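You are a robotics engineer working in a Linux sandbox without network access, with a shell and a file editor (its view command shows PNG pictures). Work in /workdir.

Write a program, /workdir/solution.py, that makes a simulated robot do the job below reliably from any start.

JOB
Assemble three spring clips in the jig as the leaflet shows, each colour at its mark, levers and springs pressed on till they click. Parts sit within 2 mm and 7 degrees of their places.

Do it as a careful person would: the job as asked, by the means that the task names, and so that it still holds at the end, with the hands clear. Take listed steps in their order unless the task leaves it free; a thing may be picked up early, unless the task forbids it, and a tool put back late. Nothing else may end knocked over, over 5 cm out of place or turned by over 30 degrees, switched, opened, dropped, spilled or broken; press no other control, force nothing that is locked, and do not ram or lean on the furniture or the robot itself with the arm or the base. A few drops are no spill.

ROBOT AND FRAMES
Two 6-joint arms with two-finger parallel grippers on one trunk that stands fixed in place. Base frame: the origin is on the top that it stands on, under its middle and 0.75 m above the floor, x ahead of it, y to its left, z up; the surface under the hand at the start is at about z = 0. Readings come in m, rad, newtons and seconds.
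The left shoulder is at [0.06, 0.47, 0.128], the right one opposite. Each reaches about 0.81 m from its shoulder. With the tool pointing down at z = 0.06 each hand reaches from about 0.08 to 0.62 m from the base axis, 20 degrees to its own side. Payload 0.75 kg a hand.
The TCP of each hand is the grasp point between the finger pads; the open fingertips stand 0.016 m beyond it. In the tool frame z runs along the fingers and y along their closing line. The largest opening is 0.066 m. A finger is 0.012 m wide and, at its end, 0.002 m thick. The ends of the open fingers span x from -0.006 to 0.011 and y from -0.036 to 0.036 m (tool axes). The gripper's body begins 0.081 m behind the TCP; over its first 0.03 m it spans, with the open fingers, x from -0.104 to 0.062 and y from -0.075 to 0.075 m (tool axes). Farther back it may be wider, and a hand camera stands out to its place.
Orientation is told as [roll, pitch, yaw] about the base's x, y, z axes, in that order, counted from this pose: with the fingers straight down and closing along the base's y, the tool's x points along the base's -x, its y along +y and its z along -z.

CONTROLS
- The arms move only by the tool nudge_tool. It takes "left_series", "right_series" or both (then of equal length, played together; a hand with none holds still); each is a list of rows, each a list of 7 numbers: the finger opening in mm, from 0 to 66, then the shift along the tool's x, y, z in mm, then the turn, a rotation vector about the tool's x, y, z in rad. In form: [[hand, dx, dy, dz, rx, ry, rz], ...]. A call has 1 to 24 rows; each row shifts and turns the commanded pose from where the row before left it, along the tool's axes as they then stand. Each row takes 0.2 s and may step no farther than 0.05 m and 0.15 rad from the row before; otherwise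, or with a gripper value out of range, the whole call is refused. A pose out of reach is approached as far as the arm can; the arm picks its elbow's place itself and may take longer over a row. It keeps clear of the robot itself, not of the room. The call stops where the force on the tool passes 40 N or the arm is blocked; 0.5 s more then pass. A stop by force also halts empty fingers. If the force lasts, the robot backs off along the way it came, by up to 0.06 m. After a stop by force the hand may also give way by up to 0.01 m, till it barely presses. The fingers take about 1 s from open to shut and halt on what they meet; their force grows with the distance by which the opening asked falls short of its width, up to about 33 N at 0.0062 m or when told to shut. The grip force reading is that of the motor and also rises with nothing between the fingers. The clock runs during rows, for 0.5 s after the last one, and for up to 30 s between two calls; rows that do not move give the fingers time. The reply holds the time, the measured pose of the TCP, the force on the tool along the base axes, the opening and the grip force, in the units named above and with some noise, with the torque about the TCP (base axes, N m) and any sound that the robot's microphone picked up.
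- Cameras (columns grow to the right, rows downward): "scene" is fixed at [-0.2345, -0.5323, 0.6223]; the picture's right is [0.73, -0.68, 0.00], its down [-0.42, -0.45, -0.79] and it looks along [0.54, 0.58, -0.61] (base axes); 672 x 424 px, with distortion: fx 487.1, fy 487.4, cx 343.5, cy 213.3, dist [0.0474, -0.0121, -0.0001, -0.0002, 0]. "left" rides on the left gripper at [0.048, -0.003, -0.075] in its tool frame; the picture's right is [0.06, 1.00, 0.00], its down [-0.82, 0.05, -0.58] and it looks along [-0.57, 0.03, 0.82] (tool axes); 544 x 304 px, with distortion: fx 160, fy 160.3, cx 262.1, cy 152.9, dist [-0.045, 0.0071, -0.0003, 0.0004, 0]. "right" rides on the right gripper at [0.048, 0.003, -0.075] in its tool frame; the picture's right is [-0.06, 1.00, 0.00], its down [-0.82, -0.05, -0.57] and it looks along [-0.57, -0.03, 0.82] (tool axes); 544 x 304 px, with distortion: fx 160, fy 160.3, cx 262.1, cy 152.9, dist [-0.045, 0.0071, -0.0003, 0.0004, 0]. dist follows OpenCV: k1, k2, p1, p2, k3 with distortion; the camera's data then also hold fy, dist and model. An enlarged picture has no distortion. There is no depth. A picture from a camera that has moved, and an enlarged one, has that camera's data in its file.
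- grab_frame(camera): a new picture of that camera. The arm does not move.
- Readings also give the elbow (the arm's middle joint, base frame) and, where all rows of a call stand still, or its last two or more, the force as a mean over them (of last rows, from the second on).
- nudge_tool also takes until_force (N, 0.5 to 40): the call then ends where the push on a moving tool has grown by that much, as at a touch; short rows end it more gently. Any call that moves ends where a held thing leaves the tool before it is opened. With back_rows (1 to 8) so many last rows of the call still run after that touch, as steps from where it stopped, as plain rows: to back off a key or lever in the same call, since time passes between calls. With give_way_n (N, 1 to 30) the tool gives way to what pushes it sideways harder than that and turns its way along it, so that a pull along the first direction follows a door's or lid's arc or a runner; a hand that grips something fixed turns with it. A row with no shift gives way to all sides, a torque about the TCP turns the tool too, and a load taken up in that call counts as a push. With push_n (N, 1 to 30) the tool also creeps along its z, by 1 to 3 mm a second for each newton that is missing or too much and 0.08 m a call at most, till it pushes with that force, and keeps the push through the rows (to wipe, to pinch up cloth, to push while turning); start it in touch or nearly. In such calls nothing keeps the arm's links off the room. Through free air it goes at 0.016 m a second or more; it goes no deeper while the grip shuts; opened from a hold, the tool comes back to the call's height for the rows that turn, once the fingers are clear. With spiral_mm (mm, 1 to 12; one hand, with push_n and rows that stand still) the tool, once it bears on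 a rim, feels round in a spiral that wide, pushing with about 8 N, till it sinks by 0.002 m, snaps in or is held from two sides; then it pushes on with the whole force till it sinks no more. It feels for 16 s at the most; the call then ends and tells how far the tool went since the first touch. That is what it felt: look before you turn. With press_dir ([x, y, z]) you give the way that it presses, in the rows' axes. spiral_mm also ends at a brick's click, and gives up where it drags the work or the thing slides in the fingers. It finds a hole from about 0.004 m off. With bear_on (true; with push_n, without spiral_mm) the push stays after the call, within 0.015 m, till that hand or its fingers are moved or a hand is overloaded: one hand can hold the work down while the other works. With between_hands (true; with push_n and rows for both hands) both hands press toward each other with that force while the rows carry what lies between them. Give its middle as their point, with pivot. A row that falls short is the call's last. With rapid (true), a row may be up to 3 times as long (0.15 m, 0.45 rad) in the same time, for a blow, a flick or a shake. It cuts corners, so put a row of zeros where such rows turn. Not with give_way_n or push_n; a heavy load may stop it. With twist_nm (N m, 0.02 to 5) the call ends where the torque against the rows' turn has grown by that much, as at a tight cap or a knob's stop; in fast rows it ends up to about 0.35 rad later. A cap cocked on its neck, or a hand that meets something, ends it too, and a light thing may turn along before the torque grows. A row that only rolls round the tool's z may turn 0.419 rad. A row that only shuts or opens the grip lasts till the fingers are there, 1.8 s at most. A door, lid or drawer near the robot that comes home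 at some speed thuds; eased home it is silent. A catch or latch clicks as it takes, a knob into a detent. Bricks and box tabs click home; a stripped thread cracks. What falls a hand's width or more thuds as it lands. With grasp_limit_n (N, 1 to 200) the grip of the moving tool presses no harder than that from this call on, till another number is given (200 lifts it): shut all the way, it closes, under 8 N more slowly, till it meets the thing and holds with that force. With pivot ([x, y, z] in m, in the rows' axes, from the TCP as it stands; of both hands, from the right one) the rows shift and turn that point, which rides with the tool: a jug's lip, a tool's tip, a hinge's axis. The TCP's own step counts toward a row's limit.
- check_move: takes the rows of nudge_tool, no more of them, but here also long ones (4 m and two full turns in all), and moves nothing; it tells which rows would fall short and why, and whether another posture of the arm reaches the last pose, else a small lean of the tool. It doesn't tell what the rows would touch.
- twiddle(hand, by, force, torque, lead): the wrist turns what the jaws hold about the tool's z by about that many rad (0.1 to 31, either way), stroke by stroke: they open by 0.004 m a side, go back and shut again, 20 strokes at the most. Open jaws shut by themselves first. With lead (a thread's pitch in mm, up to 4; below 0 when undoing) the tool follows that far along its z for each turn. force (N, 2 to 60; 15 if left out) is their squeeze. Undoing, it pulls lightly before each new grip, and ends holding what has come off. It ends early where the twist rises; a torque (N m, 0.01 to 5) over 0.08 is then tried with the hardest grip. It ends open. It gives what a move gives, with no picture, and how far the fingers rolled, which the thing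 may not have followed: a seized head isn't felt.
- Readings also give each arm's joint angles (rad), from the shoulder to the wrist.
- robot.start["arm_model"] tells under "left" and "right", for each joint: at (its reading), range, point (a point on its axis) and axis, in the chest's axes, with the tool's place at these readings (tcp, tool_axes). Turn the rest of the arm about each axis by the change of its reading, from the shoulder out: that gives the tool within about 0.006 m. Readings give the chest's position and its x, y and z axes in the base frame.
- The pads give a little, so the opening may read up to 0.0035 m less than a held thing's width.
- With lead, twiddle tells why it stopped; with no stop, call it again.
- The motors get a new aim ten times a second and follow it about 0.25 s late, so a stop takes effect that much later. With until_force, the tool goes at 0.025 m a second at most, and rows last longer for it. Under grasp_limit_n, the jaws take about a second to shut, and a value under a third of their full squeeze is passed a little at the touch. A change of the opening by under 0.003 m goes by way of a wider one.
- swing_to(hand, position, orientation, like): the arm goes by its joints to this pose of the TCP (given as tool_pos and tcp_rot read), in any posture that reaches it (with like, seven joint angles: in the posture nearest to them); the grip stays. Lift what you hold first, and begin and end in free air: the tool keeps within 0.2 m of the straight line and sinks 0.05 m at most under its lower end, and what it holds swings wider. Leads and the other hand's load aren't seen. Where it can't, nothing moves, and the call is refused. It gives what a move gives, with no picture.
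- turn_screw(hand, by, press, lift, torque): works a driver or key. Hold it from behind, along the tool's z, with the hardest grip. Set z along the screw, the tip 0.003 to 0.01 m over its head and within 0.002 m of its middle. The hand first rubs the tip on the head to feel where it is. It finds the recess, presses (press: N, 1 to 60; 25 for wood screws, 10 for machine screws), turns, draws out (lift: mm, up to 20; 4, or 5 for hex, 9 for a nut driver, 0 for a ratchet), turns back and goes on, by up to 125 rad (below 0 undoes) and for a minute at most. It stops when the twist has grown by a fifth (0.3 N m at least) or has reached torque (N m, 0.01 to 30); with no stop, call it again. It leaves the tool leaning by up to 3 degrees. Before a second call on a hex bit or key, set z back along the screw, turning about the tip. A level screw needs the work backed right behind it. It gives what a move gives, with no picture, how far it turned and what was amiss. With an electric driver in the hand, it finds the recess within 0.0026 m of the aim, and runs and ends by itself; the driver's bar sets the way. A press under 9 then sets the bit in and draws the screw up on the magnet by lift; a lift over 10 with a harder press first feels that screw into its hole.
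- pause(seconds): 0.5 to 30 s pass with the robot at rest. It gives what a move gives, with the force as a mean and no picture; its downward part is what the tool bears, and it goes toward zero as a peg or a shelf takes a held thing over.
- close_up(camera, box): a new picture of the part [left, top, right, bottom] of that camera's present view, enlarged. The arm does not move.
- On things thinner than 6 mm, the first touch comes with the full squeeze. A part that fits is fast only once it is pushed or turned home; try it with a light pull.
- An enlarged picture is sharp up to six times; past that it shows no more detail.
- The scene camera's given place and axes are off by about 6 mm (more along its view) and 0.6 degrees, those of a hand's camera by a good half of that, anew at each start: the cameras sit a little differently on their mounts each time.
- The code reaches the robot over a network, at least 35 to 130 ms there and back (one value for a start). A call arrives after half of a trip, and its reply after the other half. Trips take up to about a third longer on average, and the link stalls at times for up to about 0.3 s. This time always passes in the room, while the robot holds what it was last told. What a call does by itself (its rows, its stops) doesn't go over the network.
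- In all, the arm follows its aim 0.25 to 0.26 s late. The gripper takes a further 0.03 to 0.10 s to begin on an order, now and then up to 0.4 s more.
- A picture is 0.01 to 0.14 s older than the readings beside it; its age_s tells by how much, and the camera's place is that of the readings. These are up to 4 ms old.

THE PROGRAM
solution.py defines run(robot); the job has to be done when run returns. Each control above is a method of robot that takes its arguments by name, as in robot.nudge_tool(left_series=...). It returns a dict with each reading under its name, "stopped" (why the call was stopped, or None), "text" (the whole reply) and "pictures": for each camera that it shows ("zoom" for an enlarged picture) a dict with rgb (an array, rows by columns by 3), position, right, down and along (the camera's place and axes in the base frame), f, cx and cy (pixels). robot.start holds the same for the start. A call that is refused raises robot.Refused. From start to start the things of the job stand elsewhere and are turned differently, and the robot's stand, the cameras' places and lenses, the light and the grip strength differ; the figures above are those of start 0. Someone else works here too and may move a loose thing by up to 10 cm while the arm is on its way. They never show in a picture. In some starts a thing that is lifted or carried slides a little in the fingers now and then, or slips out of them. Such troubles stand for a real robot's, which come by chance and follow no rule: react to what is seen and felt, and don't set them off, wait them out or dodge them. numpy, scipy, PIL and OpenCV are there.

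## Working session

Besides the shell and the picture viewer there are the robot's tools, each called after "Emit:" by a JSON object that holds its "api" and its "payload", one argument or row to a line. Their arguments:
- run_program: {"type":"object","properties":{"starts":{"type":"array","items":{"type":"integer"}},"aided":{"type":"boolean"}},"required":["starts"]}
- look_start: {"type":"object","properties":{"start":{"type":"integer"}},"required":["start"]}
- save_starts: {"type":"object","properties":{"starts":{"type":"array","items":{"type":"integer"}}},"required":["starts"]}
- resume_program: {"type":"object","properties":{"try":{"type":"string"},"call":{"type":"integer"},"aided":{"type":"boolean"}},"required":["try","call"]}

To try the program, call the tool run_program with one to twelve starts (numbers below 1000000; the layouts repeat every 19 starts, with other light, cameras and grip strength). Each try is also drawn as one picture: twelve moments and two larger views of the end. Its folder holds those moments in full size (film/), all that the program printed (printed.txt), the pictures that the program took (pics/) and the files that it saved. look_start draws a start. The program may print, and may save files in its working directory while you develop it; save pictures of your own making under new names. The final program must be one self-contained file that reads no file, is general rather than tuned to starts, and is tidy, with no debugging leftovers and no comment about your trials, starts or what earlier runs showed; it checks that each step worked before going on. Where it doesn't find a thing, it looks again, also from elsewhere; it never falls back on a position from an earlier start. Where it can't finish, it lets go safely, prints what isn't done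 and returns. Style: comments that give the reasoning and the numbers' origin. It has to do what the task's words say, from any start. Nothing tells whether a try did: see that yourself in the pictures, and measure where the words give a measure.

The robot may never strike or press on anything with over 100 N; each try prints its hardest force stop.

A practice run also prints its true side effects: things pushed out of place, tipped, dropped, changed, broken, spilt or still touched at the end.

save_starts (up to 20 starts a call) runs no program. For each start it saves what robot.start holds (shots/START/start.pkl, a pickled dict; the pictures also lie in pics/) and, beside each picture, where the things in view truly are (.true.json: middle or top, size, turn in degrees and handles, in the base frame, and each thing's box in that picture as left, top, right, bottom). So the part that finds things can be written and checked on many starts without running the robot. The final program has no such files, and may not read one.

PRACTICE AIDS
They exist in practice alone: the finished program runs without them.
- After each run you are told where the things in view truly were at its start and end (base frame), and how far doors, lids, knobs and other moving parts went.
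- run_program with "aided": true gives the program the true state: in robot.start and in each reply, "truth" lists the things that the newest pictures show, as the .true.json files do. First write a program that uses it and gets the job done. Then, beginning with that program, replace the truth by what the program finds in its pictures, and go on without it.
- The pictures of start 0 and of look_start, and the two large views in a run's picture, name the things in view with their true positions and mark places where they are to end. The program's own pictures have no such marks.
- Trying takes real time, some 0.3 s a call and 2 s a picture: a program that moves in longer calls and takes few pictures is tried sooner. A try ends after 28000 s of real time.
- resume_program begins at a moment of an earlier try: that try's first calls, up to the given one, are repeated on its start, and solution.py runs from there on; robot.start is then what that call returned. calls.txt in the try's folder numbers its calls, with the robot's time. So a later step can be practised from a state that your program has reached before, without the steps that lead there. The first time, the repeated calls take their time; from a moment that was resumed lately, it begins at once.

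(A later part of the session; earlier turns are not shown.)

```bash
cd /workdir && ls && cat build.sh && wc -l src/*.py && cat src/60_job.py
```

```text
__pycache__
an1.py
an10.py
an2.py
an3.py
an4.py
an5.py
an6.py
an7.py
an8.py
an9.py
both.py
build.sh
cases.py
dev.py
devlib.py
ed.py
exp.py
exp2.py
exp_drop.py
exp_post.py
exp_skew.py
gaps.py
getsurv.py
jigfit.pkl
lib.py
m_base.py
m_fing.py
m_jig.py
m_lever.py
m_spr.py
mont.py
moved.py
mv.py
pics
plot.py
q.py
runs
shots
showcall.py
solution.py
src
src_v1
src_v2
src_v3
src_v4
src_v5
src_v6
start0
t_cam.py
t_cam2.py
t_drift.py
t_fing.py
t_fric.py
t_fric2.py
t_fric3.py
t_hunt.py
t_ins.py
t_ins2.py
t_jig.py
t_lay.py
t_leaf.py
t_leaf2.py
t_map.py
t_push.py
t_q.py
t_rec.py
t_same.py
t_sat.py
t_set.py
t_sight.py
t_spr.py
t_st.py
t_surv.py
t_tilt.py
t_y.py
tri.sh
v
vt.py
#!/bin/bash
# ./build.sh          -> clean solution.py ;  ./build.sh exp.py -> library + dev hooks + experiment
cd /workdir
if [ -z "$1" ]; then cat src/*.py > solution.py; else cat src/*.py dev.py "$@" > solution.py; fi
cat src/*.py dev.py > lib.py
python3 -m py_compile solution.py
   81 src/10_geometry.py
  156 src/20_shapes.py
  169 src/30_vision.py
  345 src/40_hand.py
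  186 src/50_survey.py
  638 src/60_job.py
 1575 total
# ---------------------------------------------------------------------------------------- parts

ASKEW = 0.06   # a level part seems tilted by 0.025 at most, once the arm's lean is known


@dataclass(eq=False)
class Part:
    name: str
    shape: Shape
    tones: tuple        # what its top may look like
    probes: list        # points on its top
    chance: float       # how readily its edges match by chance among other edges
    length: float
    width: float        # between the fingers
    grasp: np.ndarray   # the hand's pose in the part's frame
    leeway: tuple       # how far it may slide along x and z before the fingers are in the way
    seat: np.ndarray    # its pose in the frame of what it is put on
    entry: float        # how far above its seat it first meets what guides it
    play: np.ndarray    # how far off along x and y it may be there
    zoom: float         # of close looks at it
    turns: tuple = (0,)   # turns about z that leave it looking the same

    def hold(self, quarters, pitch):
        """The hand's pose in the part's frame, turned by quarters and pitched from the usual."""
        level = flat(z=self.grasp[2, 3], yaw=quarters * np.pi / 2) if quarters else self.grasp
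        return level @ frame(turn([0, pitch, 0]))

    def span(self, quarters):
        return self.length if round(quarters) else self.width

    def shows(self, view, pose, grey):
        """Whether the picture has its colour there. Glare bleaches a lever; steel mirrors one."""
        saturation = 0.15 if self.shape is LEVER else 0.3
        return tone(view.colour_at(put(pose, self.probes)), grey, saturation) in self.tones

    def resting(self, pose):
        """The pose as seen where it lies askew, and else the level one, which is truer."""
        return pose if tilt_of(pose) > ASKEW and self.shape is not SPRING else levelled(pose)

    def started(self, place):
        """Whether at this pose from its seat it is 1.5 mm or more into what guides it."""
        return (place[2, 3] < self.entry - 1.5 and (abs(place[:2, 3]) < self.play + 1).all()
                and tilt_of(place) < 0.15 and abs(yaw_of(place)) < 0.15)


# Seats, entries and plays follow from the shapes. The base goes between the nest's tabs, and is
# held at its posts, over the nest's waist.
BASE_PART = Part(
    'base', BASE, tones=('pale',), probes=[(x, 0, 2.6) for x in (-20, -12, -3, 4, 9)], chance=0.7,
    length=50, width=22.4, grasp=flat(x=-5.5, z=0.6), leeway=(5.5, 3),
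    seat=flat(), entry=4.7, play=np.array([2.0, 2.0]), zoom=3.5)
# The lever's notches go over the posts. It is held at them, so that it does not tip when pressed.
LEVER_PARTS = {colour: Part(
    colour + ' lever', LEVER, tones=(colour,), probes=[(x, 0, 3.6) for x in (-16, -8, 0, 5, 10)],
    chance=0.9, length=36, width=27.8, grasp=flat(x=-0.5, z=0.4), leeway=(9, 3),
    seat=flat(x=-4.35, z=5.4), entry=5.9, play=np.array([1.1, 0.45]), zoom=4) for colour in HUES}
# The spring's legs go through the slots. It is held by its shoulders, and off its middle, so that
# the fingers miss the posts.
SPRING_PART = Part(
    'spring', SPRING, tones=('pale', 'dark'),
    probes=[(x, y, 10.3) for x in (-2, 0, 2) for y in (-3.3, 3.3)], chance=1.5,
    length=7.7, width=12.6, grasp=flat(x=-3, z=5), leeway=(2, 2.5),
    seat=flat(x=-8.42, z=-4.9), entry=8.5, play=np.array([0.8, 0.8]), zoom=5, turns=(0, np.pi))


# ------------------------------------------------------------------------------------------ job

# Quarter turns and pitch of the hand on a part, the handiest first. Pitched by more than 0.5, the
# gripper's motor would come down to the height of the jig.
GRASPS = [(0, 0), (0, 0.1), (0, -0.1), (0, 0.2), (0, -0.2), (1, 0), (-1, 0), (0, 0.4), (0, -0.4),
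          (1, 0.3), (-1, 0.3), (0, 0.5), (0, -0.6)]
# The last resort right beside the robot is 22 degrees off square: the pads turn the part.
GRASPS += [(side * quarters, pitch) for quarters, pitch in ((0.25, 0.4), (0.25, -0.4), (0.75, 0.4),
                                                            (1.25, 0.4)) for side in (1, -1)]
TRAVEL = 58.0   # height of the fingertips on the way: a finished clip in the jig reaches 38 mm
FRONT = 110.0   # from this x on they pass the trunk, whose foot has a radius of 45 mm
ATTEMPTS = 8    # with one part, before it is given up
# A wide look takes in from 90 mm behind the hand to 110 mm ahead of it. Each survey shifts its
# looks by one of these; the second takes in the strip beside the trunk.
SURVEYS = [(0, 0), (-85, 60), (-25, -50), (-10, 70)]


class Job:
    """What is known of the table, and the steps of the work. One hand works at a time."""

    def __init__(self, robot):
        self.hands = [Hand(robot, side) for side in ('left', 'right')]
        self.working = None   # the hand that is not parked
        self.seen = []        # what may be loose parts, as (name, x, y)
        self.strays = []      # where parts may have fallen, likewise
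        self.surveys = 0
        self.leaflet = None   # as far as it is near the part now to be picked up
        self.troubles = []    # with the part now in hand
        self.colours = None   # of the marks, nest by nest
        self.fitted = [[], [], []]   # for each nest its parts, with their poses in the jig's frame

    # Getting about

    @staticmethod
    def spot(hand, x, y, z, pitch=0.0):
        """A pose on the hand's own side."""
        return hand.leaning(frame(turn([0, -pitch, 0]), (x, np.sign(hand.pivots[0, 1]) * y, z)))

    def route(self, hand, goal):
        """Up, over and down; straight away from the leaflet or trunk first, and to them last."""
        height = max(TRAVEL, hand.pose[2, 3], goal[2, 3])
        ends = []
        for pose in (hand.pose, goal):
            high = raised(pose, height - pose[2, 3])
            free = self.leaflet.backed(high) if self.leaflet else high
            stops = [pose, high, flat(x=max(FRONT - free[0, 3], 0)) @ free]
            ends.append([hand.leaning(stop) for before, stop in zip(stops, stops[1:])
                         if norm(stop - before) > 10])
        return ends[0] + ends[1][::-1] + [goal]

    def travel(self, hand, goal):
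        """Go there, with the other hand out of the way."""
        if self.working not in (None, hand):
            self.park(self.working)
        self.working = hand
        if hand.astray:
            hand.restart()
        hand.move(*self.route(hand, goal))

    def park(self, hand):
        self.travel(hand, self.spot(hand, 220, 280, 225))
        self.working = None

    @staticmethod
    def stretch_at(hand, k):
        return hand.stretch(raised(hand.jig @ NESTS[k] @ flat(x=-8), 15))

    def server(self, k):
        """The hand that reaches nest k most easily."""
        return min(self.hands, key=lambda hand: self.stretch_at(hand, k))

    def serves(self, hand, part, k):
        """Whether the hand steers finely enough at nest k. A base, with its play, asks least."""
        limit = REACH if part is BASE_PART else REACH - 30
        return hand is self.server(k) or self.stretch_at(hand, k) < limit

    def in_turn(self):
        """Both hands, the one that is already out first."""
        return sorted(self.hands, key=lambda hand: hand is not self.working)

    # Finding things

    def glance(self, hand, pose):
        """Note what shows in a wide picture from this pose high up."""
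        hand.opening = 66
        self.travel(hand, pose)
        view = hand.look((-48, 0, -300), 2)   # straight below the camera
        seen = sightings(view, hand)
        found = jig_in(view, hand, seen)
        if found and not any(self.fitted):
            hand.learn_jig(found[0])
            self.colours = found[1]
        self.seen += seen

    def survey(self):
        """Look over all that the hands reach, each time from other places."""
        self.seen = list(self.strays)   # what lies on the jig or on a part does not show from afar
        dx, dy = SURVEYS[self.surveys % len(SURVEYS)]
        self.surveys += 1
        for hand in self.in_turn():
            for x, y, pitch in ((170, 120, 0), (290, 150, 0), (370, 170, 0.3)):
                self.glance(hand, self.spot(hand, x + dx, y + dy, 230, pitch))

    def orient(self, hand):
        """Look at the jig from 90 mm. That teaches the arm how it leans before it comes close."""
        k = min(range(3), key=lambda k: self.stretch_at(hand, k))
        self.travel(hand, hand.leaning(raised(hand.jig @ NESTS[k], 90)))
        view = hand.look(put(inv(hand.pose) @ hand.jig @ NESTS[k], (-8, 0, 0)), 2)
        with contextlib.suppress(Trouble):   # the look before each joint is the one that must work
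            self.see_jig(hand, view, k, hand.fingers(), 40)

    def on_jig(self, place):
        return (abs(put(inv(self.server(1).jig), (*place, 0))[:2] + (6, 0)) < (50, 112)).all()

    def strayed(self, part, place):
        """Whether such a part may have fallen there."""
        return any(name == part.name and norm(at - place) < 30 for name, *at in self.strays)

    def candidates(self, part, k):
        """Where such a part may lie: what was sighted twice first, then the handiest for nest k.

        For half of the attempts one that has fallen comes before all, as it may be in the way.
        """
        places = np.reshape([place for name, *place in self.seen if name == part.name], (-1, 2))
        ranked = []
        for place in places:
            near = places[norm(places - place, axis=1) < 18]
            stray = self.strayed(part, place)
            if stray or not self.on_jig(place):
                urgent = stray and 0 < len(self.troubles) <= ATTEMPTS / 2
                rank = (not urgent, len(near) < 2, norm(place - self.server(k).pivots[0, :2]))
                ranked.append((rank, near.mean(axis=0)))
        return [place for _, place in sorted(ranked, key=lambda entry: entry[0])]

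    def forget(self, place, radius):
        self.seen = [entry for entry in self.seen if norm(entry[1:] - place) > radius]

    def picker(self, part, place, k):
        """The hand to pick up a part there, if one reaches it; a lean of 16 degrees adds 60 mm.

        One that also serves nest k saves a relay, which is worth a lean of 5 degrees.
        """
        def cost(hand):
            return (max(stretch[hand] - REACH, 0) - 20 * self.serves(hand, part, k)
                    + max(stretch[hand], self.stretch_at(hand, k)) / 25)

        stretch = {hand: hand.stretch(flat(*place, 15)) for hand in self.hands}
        able = [hand for hand in self.hands if stretch[hand] < REACH + 60]
        return min(able, key=cost, default=None)

    def locate(self, part, k):
        """A hand, and the pose at which it sees a loose part for nest k."""
        for fresh in (False, True, True):
            if fresh:
                self.survey()
            while self.candidates(part, k):
                place = self.candidates(part, k)[0]
                self.forget(place, 20)
                hand = self.picker(part, place, k)
                pose = self.identify(hand, part, place) if hand else None
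                if pose is not None:
                    return hand, pose
        raise Trouble(f'no {part.name} is to be seen')

    def identify(self, hand, part, place):
        """The pose of the part near this place, whichever way it is turned, or None."""
        hand.opening = 66
        # A far sighting may be one of the leaflet's drawings: look from high up and short of it.
        # At one beside the trunk, look back from before it, with the camera 200 mm up.
        short, beyond = np.clip(place[0] - 250, 0, 60), max(FRONT - place[0], 0)
        stand = (place[0] - short + beyond, place[1], 95 + 1.5 * short)
        self.travel(hand, hand.leaning(frame(turn([0, beyond / 200, 0]), stand)))
        view = hand.look(put(inv(hand.pose), (*place, 10)), 3.5 + short / 35)
        heights, tilts = (2, 15), [(0, 0)]   # level, on the table or on a parts board's rib
        if self.strayed(part, place):
            heights += (28,)
            if part is not SPRING_PART:
                tilts += [(0.4, 0), (-0.4, 0), (0, 0.4), (0, -0.4)]
        fits = []
        for tilt in tilts:
            guesses = [inv(hand.pose) @ flat(*place, z, yaw) @ frame(turn([*tilt, 0]))
                       for z in heights
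                       for yaw in np.arange(0, 2 * np.pi / len(part.turns), np.radians(10))]
            fits.append(view.find(part.shape, guesses, 28, (5, 5, 8, 0.03, 0.03, 0.2),
                                  hand.fingers()))
        seen, quality = best_of(fits)
        pose = hand.pose @ seen
        loose = all(norm((hand.jig @ at - pose)[:2, 3]) > 10
                    for nest in self.fitted for other, at in nest if other is part)
        # Among many edges, as on the leaflet's drawings, much of any shape matches.
        sure = quality > FAIR + part.chance * clutter(view, hand, part.shape, seen)
        return part.resting(pose) if loose and sure and part.shows(view, seen, hand.grey) else None

    @staticmethod
    def refind(hand, part, pose, reach):
        """The pose of a part that lies within `reach` of where it was seen before."""
        view = hand.look(put(inv(hand.pose) @ pose, (0, 0, 3)), part.zoom if reach < 8 else 3.5)
        # From afar a part's height shows worse than its place.
        heights = reach * np.array([0, -0.5, 0.5] if reach < 8 else [0, -0.5, 0.5, -1, 1])
        guesses = [inv(hand.pose) @ pose @ flat(z=z, yaw=yaw)
                   for z in heights for yaw in (0, -0.08, 0.08)]
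        tilt = 0.005 if part is SPRING_PART else 0.03   # a spring is too small to show its tilt
        seen, quality = view.find(part.shape, guesses, reach, (3, 3, 4, tilt, tilt, 0.1),
                                  hand.fingers())
        if quality < FAIR:
            raise Trouble(f'the {part.name} is no longer where it was')
< truncated lines 366-433 >
...e} was not caught right')
        # The pads have centred it and turned it square: only its pitch, x and z stay as they were.
        square = flat(yaw=round(quarters) * np.pi / 2)
        held = inv(hand.pose) @ pose @ square
        held = frame(turn(turn_vector(held[:3, :3]) * (0, 1, 0)), held[:3, 3] * (1, 0, 1))
        hand.held = held @ inv(square)
        hand.move(hand.leaning(raised(hand.pose, 20)))

    @staticmethod
    def let_go(hand, width):
        """Open by 3 mm a side, for there is little room in the jig, and rise."""
        hand.grip(width + 6)
        if hand.gap < width + 4.5:   # the gripper may be 0.4 s late
            hand.grip(width + 6)
        if hand.gap < width + 4.5:   # the fingers bear on something from inside, and would lift it
            hand.grip(max(hand.gap - 1, width + 0.8))
        hand.held = None
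        hand.move(hand.leaning(raised(hand.pose, 22)))

    def set_down(self, hand, part):
        """Put the held part on a free spot of the table before the jig, where both hands reach."""
        def room(place):
            return min([60] + [norm(place[:2, 3] - at) for _, *at in self.seen])

        x, _, z = hand.jig[:3, 3]   # the jig's plate ends 52 mm before its middle
        place = max((flat(x - 105, y, z - NEST_FLOOR) for y in (0, 40, -40)), key=room)
        goal = hand.feasible(place @ inv(hand.held))
        self.travel(hand, raised(goal, 12))
        hand.settle(raised(goal, 5), (3, 3, 1.5))
        hand.clicked = False
        hand.press(5, 6)
        self.let_go(hand, hand.gap + 1)
        self.seen += [(part.name, *place[:2, 3])] * 2

    def fetch(self, part, k):
        """Returns a hand that holds the part the usual way and reaches nest k.

        A part that only the other hand reaches, or only an odd grasp, goes by way of the table.
        """
        for hand in self.hands:
            hand.astray = True   # the reckoned aim drifts by some mrad in 100 calls: renew it
        for _ in range(3):
            hand, pose = self.locate(part, k)
            self.pick(hand, part, pose)
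            if self.serves(hand, part, k) and norm(turn_vector(hand.held[:3, :3])) < 0.3:
                return hand
            self.set_down(hand, part)
        raise Trouble(f'the {part.name} does not get to a hand that reaches its nest')

    # Joining

    def assembly(self, k, without=0):
        """The jig with what is in it, but for the last so many parts of nest k.

        The other nests' parts only hide things: with their play they would bend the fit.
        """
        return sum((part.shape.at(pose) if n == k else part.shape.at(pose).solid()
                    for n, nest in enumerate(self.fitted)
                    for part, pose in nest[:len(nest) - without * (n == k)]), JIG)

    def seat(self, part, k):
        """Where the next part of nest k belongs, in the jig's frame."""
        return (self.fitted[k][-1][1] if self.fitted[k] else NESTS[k]) @ part.seat

    def see_jig(self, hand, view, k, cover, reach):
        """Renew the jig's pose from a picture of nest k; returns it in the hand frame."""
        shape, spread = self.assembly(k), (4, 4, 4, 0.03, 0.03, 0.05)
        guess = inv(hand.pose) @ hand.jig
        jig, quality = view.fit(shape, guess, spread, cover)
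        if reach > 8 or quality < GOOD:
            guesses = [guess @ NESTS[k] @ flat(z=z, yaw=yaw) @ inv(NESTS[k])
                       for z in (0, -5, 5) for yaw in (0, -0.04, 0.04)]
            fits = [view.fit(shape, start, spread, cover, radii=(9, 7, 5, 4, 3, 2, 2))
                    for start in view.hunt(shape, guesses, reach, cover, grain=0.7)[:3]]
            jig, quality = view.fit(shape, best_of(fits + [(jig, quality)])[0], spread, cover)
        # From close by little shows but black edges on black; then the last pose vouches for it.
        if quality < (FAIR if reach > 8 else POOR):
            raise Trouble('the nest does not show as it should')
        hand.learn_jig(jig)
        return jig

    @staticmethod
    def see_held(hand, view, part):
        """Renew the held part's pose, for it may have slid, tipped or turned between the pads."""
        # The fingers hide a spring's legs, and without them its distance and tilt do not show.
        free = 0.0 if part is SPRING_PART else 1.0
        spread = (2, 1, 0.05 + 2 * free, 0.02, 0.005 + 0.1 * free, 0.1)
        fits = []
        for reach, tip, yaws in ((6, 0.1, (0,)), (14, 0.2, (0, -0.17, 0.17))):
            guesses = [hand.held @ frame(turn([0, pitch * free, yaw]), (0, 0, z * free))
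                       for pitch in (0, -tip, tip) for yaw in yaws for z in (0, -2, 2)]
            fits.append(view.find(part.shape, guesses, reach, spread, hand.fingers()))
            if fits[-1][1] > GOOD + 0.1:   # slid along its length, it would still match fairly
                break
        held, quality = best_of(fits)
        if quality < FAIR:
            raise Trouble(f'the {part.name} does not show in the fingers')
        hand.held = held
        if (abs(inv(held) - part.grasp)[[0, 2], 3] > part.leeway).any() or tilt_of(held) > 0.35:
            raise Trouble(f'the {part.name} has slid too far in the fingers')

    def sight(self, hand, part, k, reach):
        """One picture of the held part and its seat; returns the seat's pose in the hand frame."""
        if not hand.holding:
            raise Trouble(f'the {part.name} has slipped out')
        view = hand.look(put(hand.held, (-3, 0, -3)), part.zoom if reach < 8 else 2.6)
        self.see_held(hand, view, part)
        cover = hand.fingers() + part.shape.at(hand.held).solid()
        jig = self.see_jig(hand, view, k, cover, reach)
        if self.fitted[k]:   # what it goes on has some play in the nest
            below, pose = self.fitted[k][-1]
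            cover += self.assembly(k, 1).at(jig).solid()
            seen, quality = view.fit(below.shape, jig @ pose, (0.3, 0.3, 0.01, 1e-4, 1e-4, 0.01),
                                     cover, radii=(3, 3, 2, 2))
            if quality > GOOD:
                return seen @ part.seat
            if quality < POOR:
                raise Trouble(f'the {below.name} no longer sits in its nest')
        return jig @ self.seat(part, k)

    def insert(self, hand, part, k):
        """Put the held part into what guides it, as far as it goes in the fingers, and let go.

        It hovers 1.8 mm over the entry till it is in line, and then sinks to 3 mm under it. A joint
        that breaks loose on the way may shift it by more than the play: then it lands lightly on
        the rim, and is lifted for another go.
        """
        hand.clicked = False
        seated = hand.jig @ self.seat(part, k) @ inv(hand.held)
        self.travel(hand, hand.leaning(raised(seated, part.entry + 18)))
        stalls = 0
        for look in range(24):
            seat = self.sight(hand, part, k, 6 if look else 20)
            place = inv(seat) @ hand.held
            clearance = place[2, 3] - part.entry
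            hover = flat(*-1.8 * hand.arc()) @ raised(hand.pose @ seat @ inv(hand.held), part.entry)
            if hand.clicked or part.started(place):
                if part is not SPRING_PART:   # with a spring the fingers would meet the lever
                    hand.press(place[2, 3], 4 if part is BASE_PART else 20)
                self.let_go(hand, part.width)
                return
            if clearance < 0.7:
                hand.move(raised(hand.pose, 3 - clearance))
            elif clearance > 7 or abs(place[:2, 3]).max() > 3:
                hand.settle(raised(hover, 2), (1.2, 1.2, 1.5))
            elif hand.settle(hover, (*part.play / 2, 0.9)):
                hand.sink(4.8)
            elif stalls < 4:   # the joints are stuck off the mark: a small rise frees them
                stalls += 1
                hand.move(raised(hand.pose, 3))
            else:
                break
        raise Trouble(f'the {part.name} does not go in')

    def inspect(self, hand, part, k, reach=6):
        """From above nest k: the part's pose from its seat, or None if it has not started there."""
        hand.grip(50)
        seat = self.seat(part, k)
        jig = inv(hand.pose) @ hand.jig
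        view = hand.look(put(jig @ seat, (0, 0, 3)), min(part.zoom, 4) if reach < 8 else 3)
        jig = self.see_jig(hand, view, k, hand.fingers() + part.shape.at(jig @ seat).solid(), reach)
        guesses = [jig @ seat @ flat(z=z, yaw=yaw)
                   for z in np.arange(0, part.entry + 1, 1.5) for yaw in (0, -0.08, 0.08)]
        # A spring that stands high looks much like one shifted along x, which its slots rule out.
        shift, slide = (0, 0.2) if part is SPRING_PART else (3, 1)
        pose, quality = view.find(part.shape, guesses, shift, (slide, 1, 3, 0.1, 0.1, 0.05),
                                  hand.fingers() + self.assembly(k).at(jig).solid())
        place = inv(jig @ seat) @ pose
        there = quality > GOOD and part.shows(view, pose, hand.grey)
        return place if there and part.started(place) else None

    def push_home(self, hand, part, k, place):
        """Press on the part with the shut fingertips; a lever or a spring, till it clicks."""
        top = (hand.jig @ self.seat(part, k) @ levelled(place)
               @ (flat(z=SPRING_HEIGHT) if part is SPRING_PART else flat(x=-2, z=3.6)))
        hand.grip(3)   # a little apart, they straddle the ridge of a spring
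        hand.move(raised(top, 6))
        if hand.settle(raised(top, 2.5), (1.0, 0.7, 1.0)):
            # With the joints' friction, 26 N still reads under the 40 N at which the robot stops.
            hand.press(2.5 + place[2, 3], 8 if part is BASE_PART else 26)
        hand.move(hand.leaning(raised(hand.pose, 20)))

    def finish(self, hand, part, k, place):
        """Press a part that has started till it is home, and note it as fitted."""
        for pushes in itertools.count():
            if place is None:
                raise Trouble(f'the {part.name} is not in its place')
            # A click tells that it is home. A base makes none, and one may have gone unheard.
            level = -1.5 < place[2, 3] < 0.9 and tilt_of(place) < 0.05
            if hand.clicked or (level and (part is BASE_PART or pushes >= 3)):
                break
            if pushes == 5:
                raise Trouble(f'the {part.name} does not go home')
            self.push_home(hand, part, k, place)
            place = self.inspect(hand, part, k)
        self.fitted[k].append((part, self.seat(part, k) @ flat(*place[:2, 3], 0, yaw_of(place))))

    # The whole job

    def recover(self, part, k):
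        """After a trouble: free the hand and see how things stand, first of all in the nest."""
        hand = self.working
        where = hand.pose[:2, 3]
        hand.move(hand.leaning(raised(hand.pose, 15)))
        if hand.holding:
            self.set_down(hand, part)
            self.orient(hand)
            return
        if hand.held is not None or self.on_jig(where):
            # Most likely it lies right below, but the hand stops 0.25 s, or 30 mm, after a slip.
            self.strays += [(part.name, *where + offset) for offset in
                            ((0, 0), (0, 0), (35, 0), (-35, 0), (0, 35), (0, -35))]
        hand.held = None
        hand.opening = 50
        server = hand if self.serves(hand, part, k) else self.server(k)
        self.orient(server)
        seated = server.jig @ self.seat(part, k) @ part.grasp
        self.travel(server, server.leaning(raised(seated, 26)))
        place = self.inspect(server, part, k, 20)
        if place is not None:
            self.finish(server, part, k, place)
            return
        self.forget(where, 120)   # someone may have moved it by up to 100 mm
        self.seen += [stray for stray in self.strays if stray not in self.seen]
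        for x, y in where + [(40, -30), (40, 30), (-45, 0)]:
            self.glance(hand, hand.leaning(flat(np.clip(x, 85, 390), y, 210)))

    def fit(self, part, k):
        """Get the part home in nest k, starting again from what is seen after each trouble."""
        count, self.troubles = len(self.fitted[k]), []
        for hand in self.hands:
            hand.clicked = False
        while len(self.troubles) < ATTEMPTS:
            try:
                if self.troubles:
                    self.recover(part, k)
                if len(self.fitted[k]) == count:
                    hand = self.fetch(part, k)
                    self.insert(hand, part, k)
                    self.finish(hand, part, k, self.inspect(hand, part, k))
                return
            except Trouble as trouble:
                self.troubles.append(trouble)
        raise self.troubles[-1]

    def prepare(self):
        """Calibrate the hand cameras, and find the jig and the parts."""
        for hand in self.hands:
            self.park(hand)
            for x in (180, 260, 140, None):   # other ground behind the fingers for each look
                if hand.calibrate():
                    break
                if x is None:
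                    raise Trouble(f'the {hand.side} camera does not show the fingers')
                hand.move(self.spot(hand, x, 230, 225))
        while self.colours is None:
            if self.surveys == len(SURVEYS):
                raise Trouble('the jig is not to be seen')
            self.survey()
        for hand, other in (self.hands, self.hands[::-1]):
            if hand.jig is None:
                hand.jig = other.jig
        for hand in self.in_turn():
            self.orient(hand)

    def work(self):
        """Follow the leaflet as far as it goes; returns what is not done."""
        undone = []
        for stage in range(3):
            for k in (0, 2, 1):   # the outer nests first: they have the least choice of hand
                part = [BASE_PART, LEVER_PARTS[self.colours[k]], SPRING_PART][stage]
                try:
                    if len(self.fitted[k]) < stage:
                        raise Trouble('what it goes on is missing')
                    self.fit(part, k)
                except Trouble as trouble:
                    undone.append(f'the {part.name} at the {self.colours[k]} mark ({trouble})')
                    self.free(part)
        return undone

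    def free(self, part):
        """Empty the working hand, on the table if it can get there."""
        hand = self.working
        for _ in range(3):
            with contextlib.suppress(Trouble):
                if hand and hand.holding:
                    self.set_down(hand, part)


def run(robot):
    job = Job(robot)
    try:
        job.prepare()
        undone = job.work()
    except Trouble as trouble:
        undone = [f'all three clips ({trouble})']
    if job.working:
        with contextlib.suppress(Trouble):
            job.park(job.working)
    print('Not done: ' + '; '.join(undone) if undone else 'All three clips are assembled.')
```

```bash
cd /workdir && cat exp_skew.py; echo ------; cat exp.py; echo -----; diff -r src_v6 src
```

```text
# practice only: every part goes by way of the table, and is taken from there with a skewed grasp
run0=run
def run(robot):
    robot=Recorder(robot); hook()
    rng=np.random.default_rng(int(abs(robot.start['left_tool_pos'][0])*1e5))
    ALL=list(GRASPS); fetch0=Job.fetch
    def fetch(self,part,k):
        if not self.troubles and k==2:
            hand,pose=self.locate(part,k); self.pick(hand,part,pose); self.set_down(hand,part)
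            for _ in range(2):
                place=np.array(self.seen[-1][1:]); self.forget(place,20)
                pose=self.identify(hand,part,place)
                GRASPS[:]=[ALL[13+i] for i in rng.permutation(8)]
                try: self.pick(hand,part,pose)
                finally: GRASPS[:]=ALL
                hand.move(raised(hand.pose,10))
                was=hand.held; view=hand.look(put(hand.held,(0,0,0)),3)
                say('SKEW',part.name,was,view.find(part.shape,[was@flat(yaw=a) for a in (0,-.3,.3)],6,(2,2,2,.05,.05,.2),hand.fingers())[0])
                self.set_down(hand,part)
        return fetch0(self,part,k)
    Job.fetch=fetch
    try: run0(robot)
    except Exception as e:
        import traceback; traceback.print_exc(file=DEV['file']); say('FAILED',e); print('FAILED',e)
    finally: dump()
------
run0=run
def run(robot):
    robot=Recorder(robot); hook()
    try: run0(robot)
    except Exception as e:
        import traceback; traceback.print_exc(file=DEV['file']); say('FAILED',e); print('FAILED',e)
    finally: dump()
-----
diff -r src_v6/40_hand.py src/40_hand.py
65a66
>         self.bears = reading('wrist_force')[2] > 10   # in small steps friction reads up to 5 N
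259c260
<         readings say that it is there, and returns whether it got there.
---
>         readings say that it is there or that it bears on something. Returns whether it got there.
264a266
>         pushes = 0
268a271,272
>             if pushes == 3:
>                 break
279a284
>             pushes += self.bears
diff -r src_v6/60_job.py src/60_job.py
27a28,30
>     def span(self, quarters):
>         return self.length if round(quarters) else self.width
> 
68a72,74
> # The last resort right beside the robot is 22 degrees off square: the pads turn the part.
> GRASPS += [(side * quarters, pitch) for quarters, pitch in ((0.25, 0.4), (0.25, -0.4), (0.75, 0.4),
>                                                             (1.25, 0.4)) for side in (1, -1)]
69a76
> FRONT = 110.0   # from this x on they pass the trunk, whose foot has a radius of 45 mm
70a78,80
> # A wide look takes in from 90 mm behind the hand to 110 mm ahead of it. Each survey shifts its
> # looks by one of these; the second takes in the strip beside the trunk.
> SURVEYS = [(0, 0), (-85, 60), (-25, -50), (-10, 70)]
95c105
<         """Up, over and down; straight away from the leaflet at first, and to it at last."""
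---
>         """Up, over and down; straight away from the leaflet or trunk first, and to them last."""
100c110,111
<             stops = [pose, high, self.leaflet.backed(high) if self.leaflet else high]
---
>             free = self.leaflet.backed(high) if self.leaflet else high
>             stops = [pose, high, flat(x=max(FRONT - free[0, 3], 0)) @ free]
152c163
<         dx, dy = [(0, 0), (-25, -50), (-10, 70)][self.surveys % 3]
---
>         dx, dy = SURVEYS[self.surveys % len(SURVEYS)]
223,224c234,237
<         short = np.clip(place[0] - 250, 0, 60)
<         self.travel(hand, hand.leaning(flat(place[0] - short, place[1], 95 + 1.5 * short)))
---
>         # At one beside the trunk, look back from before it, with the camera 200 mm up.
>         short, beyond = np.clip(place[0] - 250, 0, 60), max(FRONT - place[0], 0)
>         stand = (place[0] - short + beyond, place[1], 95 + 1.5 * short)
>         self.travel(hand, hand.leaning(frame(turn([0, beyond / 200, 0]), stand)))
249a263,264
>         # From afar a part's height shows worse than its place.
>         heights = reach * np.array([0, -0.5, 0.5] if reach < 8 else [0, -0.5, 0.5, -1, 1])
251c266
<                    for z in (0, -reach / 2, reach / 2) for yaw in (0, -0.08, 0.08)]
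---
>                    for z in heights for yaw in (0, -0.08, 0.08)]
266c281,282
<         The margin from the shoulder is for the errors of sight and aim; it grows with each trouble.
---
>         The margin from the shoulder or the trunk, whichever is nearer, is for the errors of sight
>         and aim; it grows with each trouble.
268c284
<         def depth(option):
---
>         def cost(option):
270c286,287
<             return self.leaflet.depth(goal) if self.leaflet else 0
---
>             depth = self.leaflet.depth(goal) if self.leaflet else 0
>             return option[1] % 1 > 0, depth, crosswise and not option[1]
271a289,290
>         # A fallen part may leave a finger no room at its side: each second go takes it by its ends.
>         crosswise = self.strayed(part, pose[:2, 3]) and len(self.troubles) in range(2, ATTEMPTS, 2)
278c297
<         inward = (hand.pivots[1] - pose[:3, 3]) * (1, 1, 0)
---
>         inward = min(hand.pivots[1, :2] - pose[:2, 3], -pose[:2, 3], key=norm)
280c299
<         for option in sorted(((pose, *grasp) for grasp in GRASPS for pose in poses), key=depth):
---
>         for option in sorted(((pose, *grasp) for grasp in GRASPS for pose in poses), key=cost):
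281a301
>             hand.opening = part.span(option[1]) + 12
301c321,322
<             hand.settle(goal, (0.8, 1.0, 0.5))
---
>             if not hand.settle(goal, (0.8, 1.0, 0.5)) and hand.bears:
>                 raise Trouble(f'a finger has landed on something beside the {part.name}')
311c332
<         grasp, width = part.hold(quarters, pitch), part.length if quarters else part.width
---
>         grasp, width = part.hold(quarters, pitch), part.span(quarters)
314d334
<         hand.opening = width + 12
321c341
<         square = flat(yaw=quarters * np.pi / 2)
---
>         square = flat(yaw=round(quarters) * np.pi / 2)
357a378,379
>         for hand in self.hands:
>             hand.astray = True   # the reckoned aim drifts by some mrad in 100 calls: renew it
541,542c563,564
<         for side in (-30, 30):
<             self.glance(hand, hand.leaning(flat(min(where[0] + 40, 390), where[1] + side, 210)))
---
>         for x, y in where + [(40, -30), (40, 30), (-45, 0)]:
>             self.glance(hand, hand.leaning(flat(np.clip(x, 85, 390), y, 210)))
573c595
<             if self.surveys == 3:
---
>             if self.surveys == len(SURVEYS):
```

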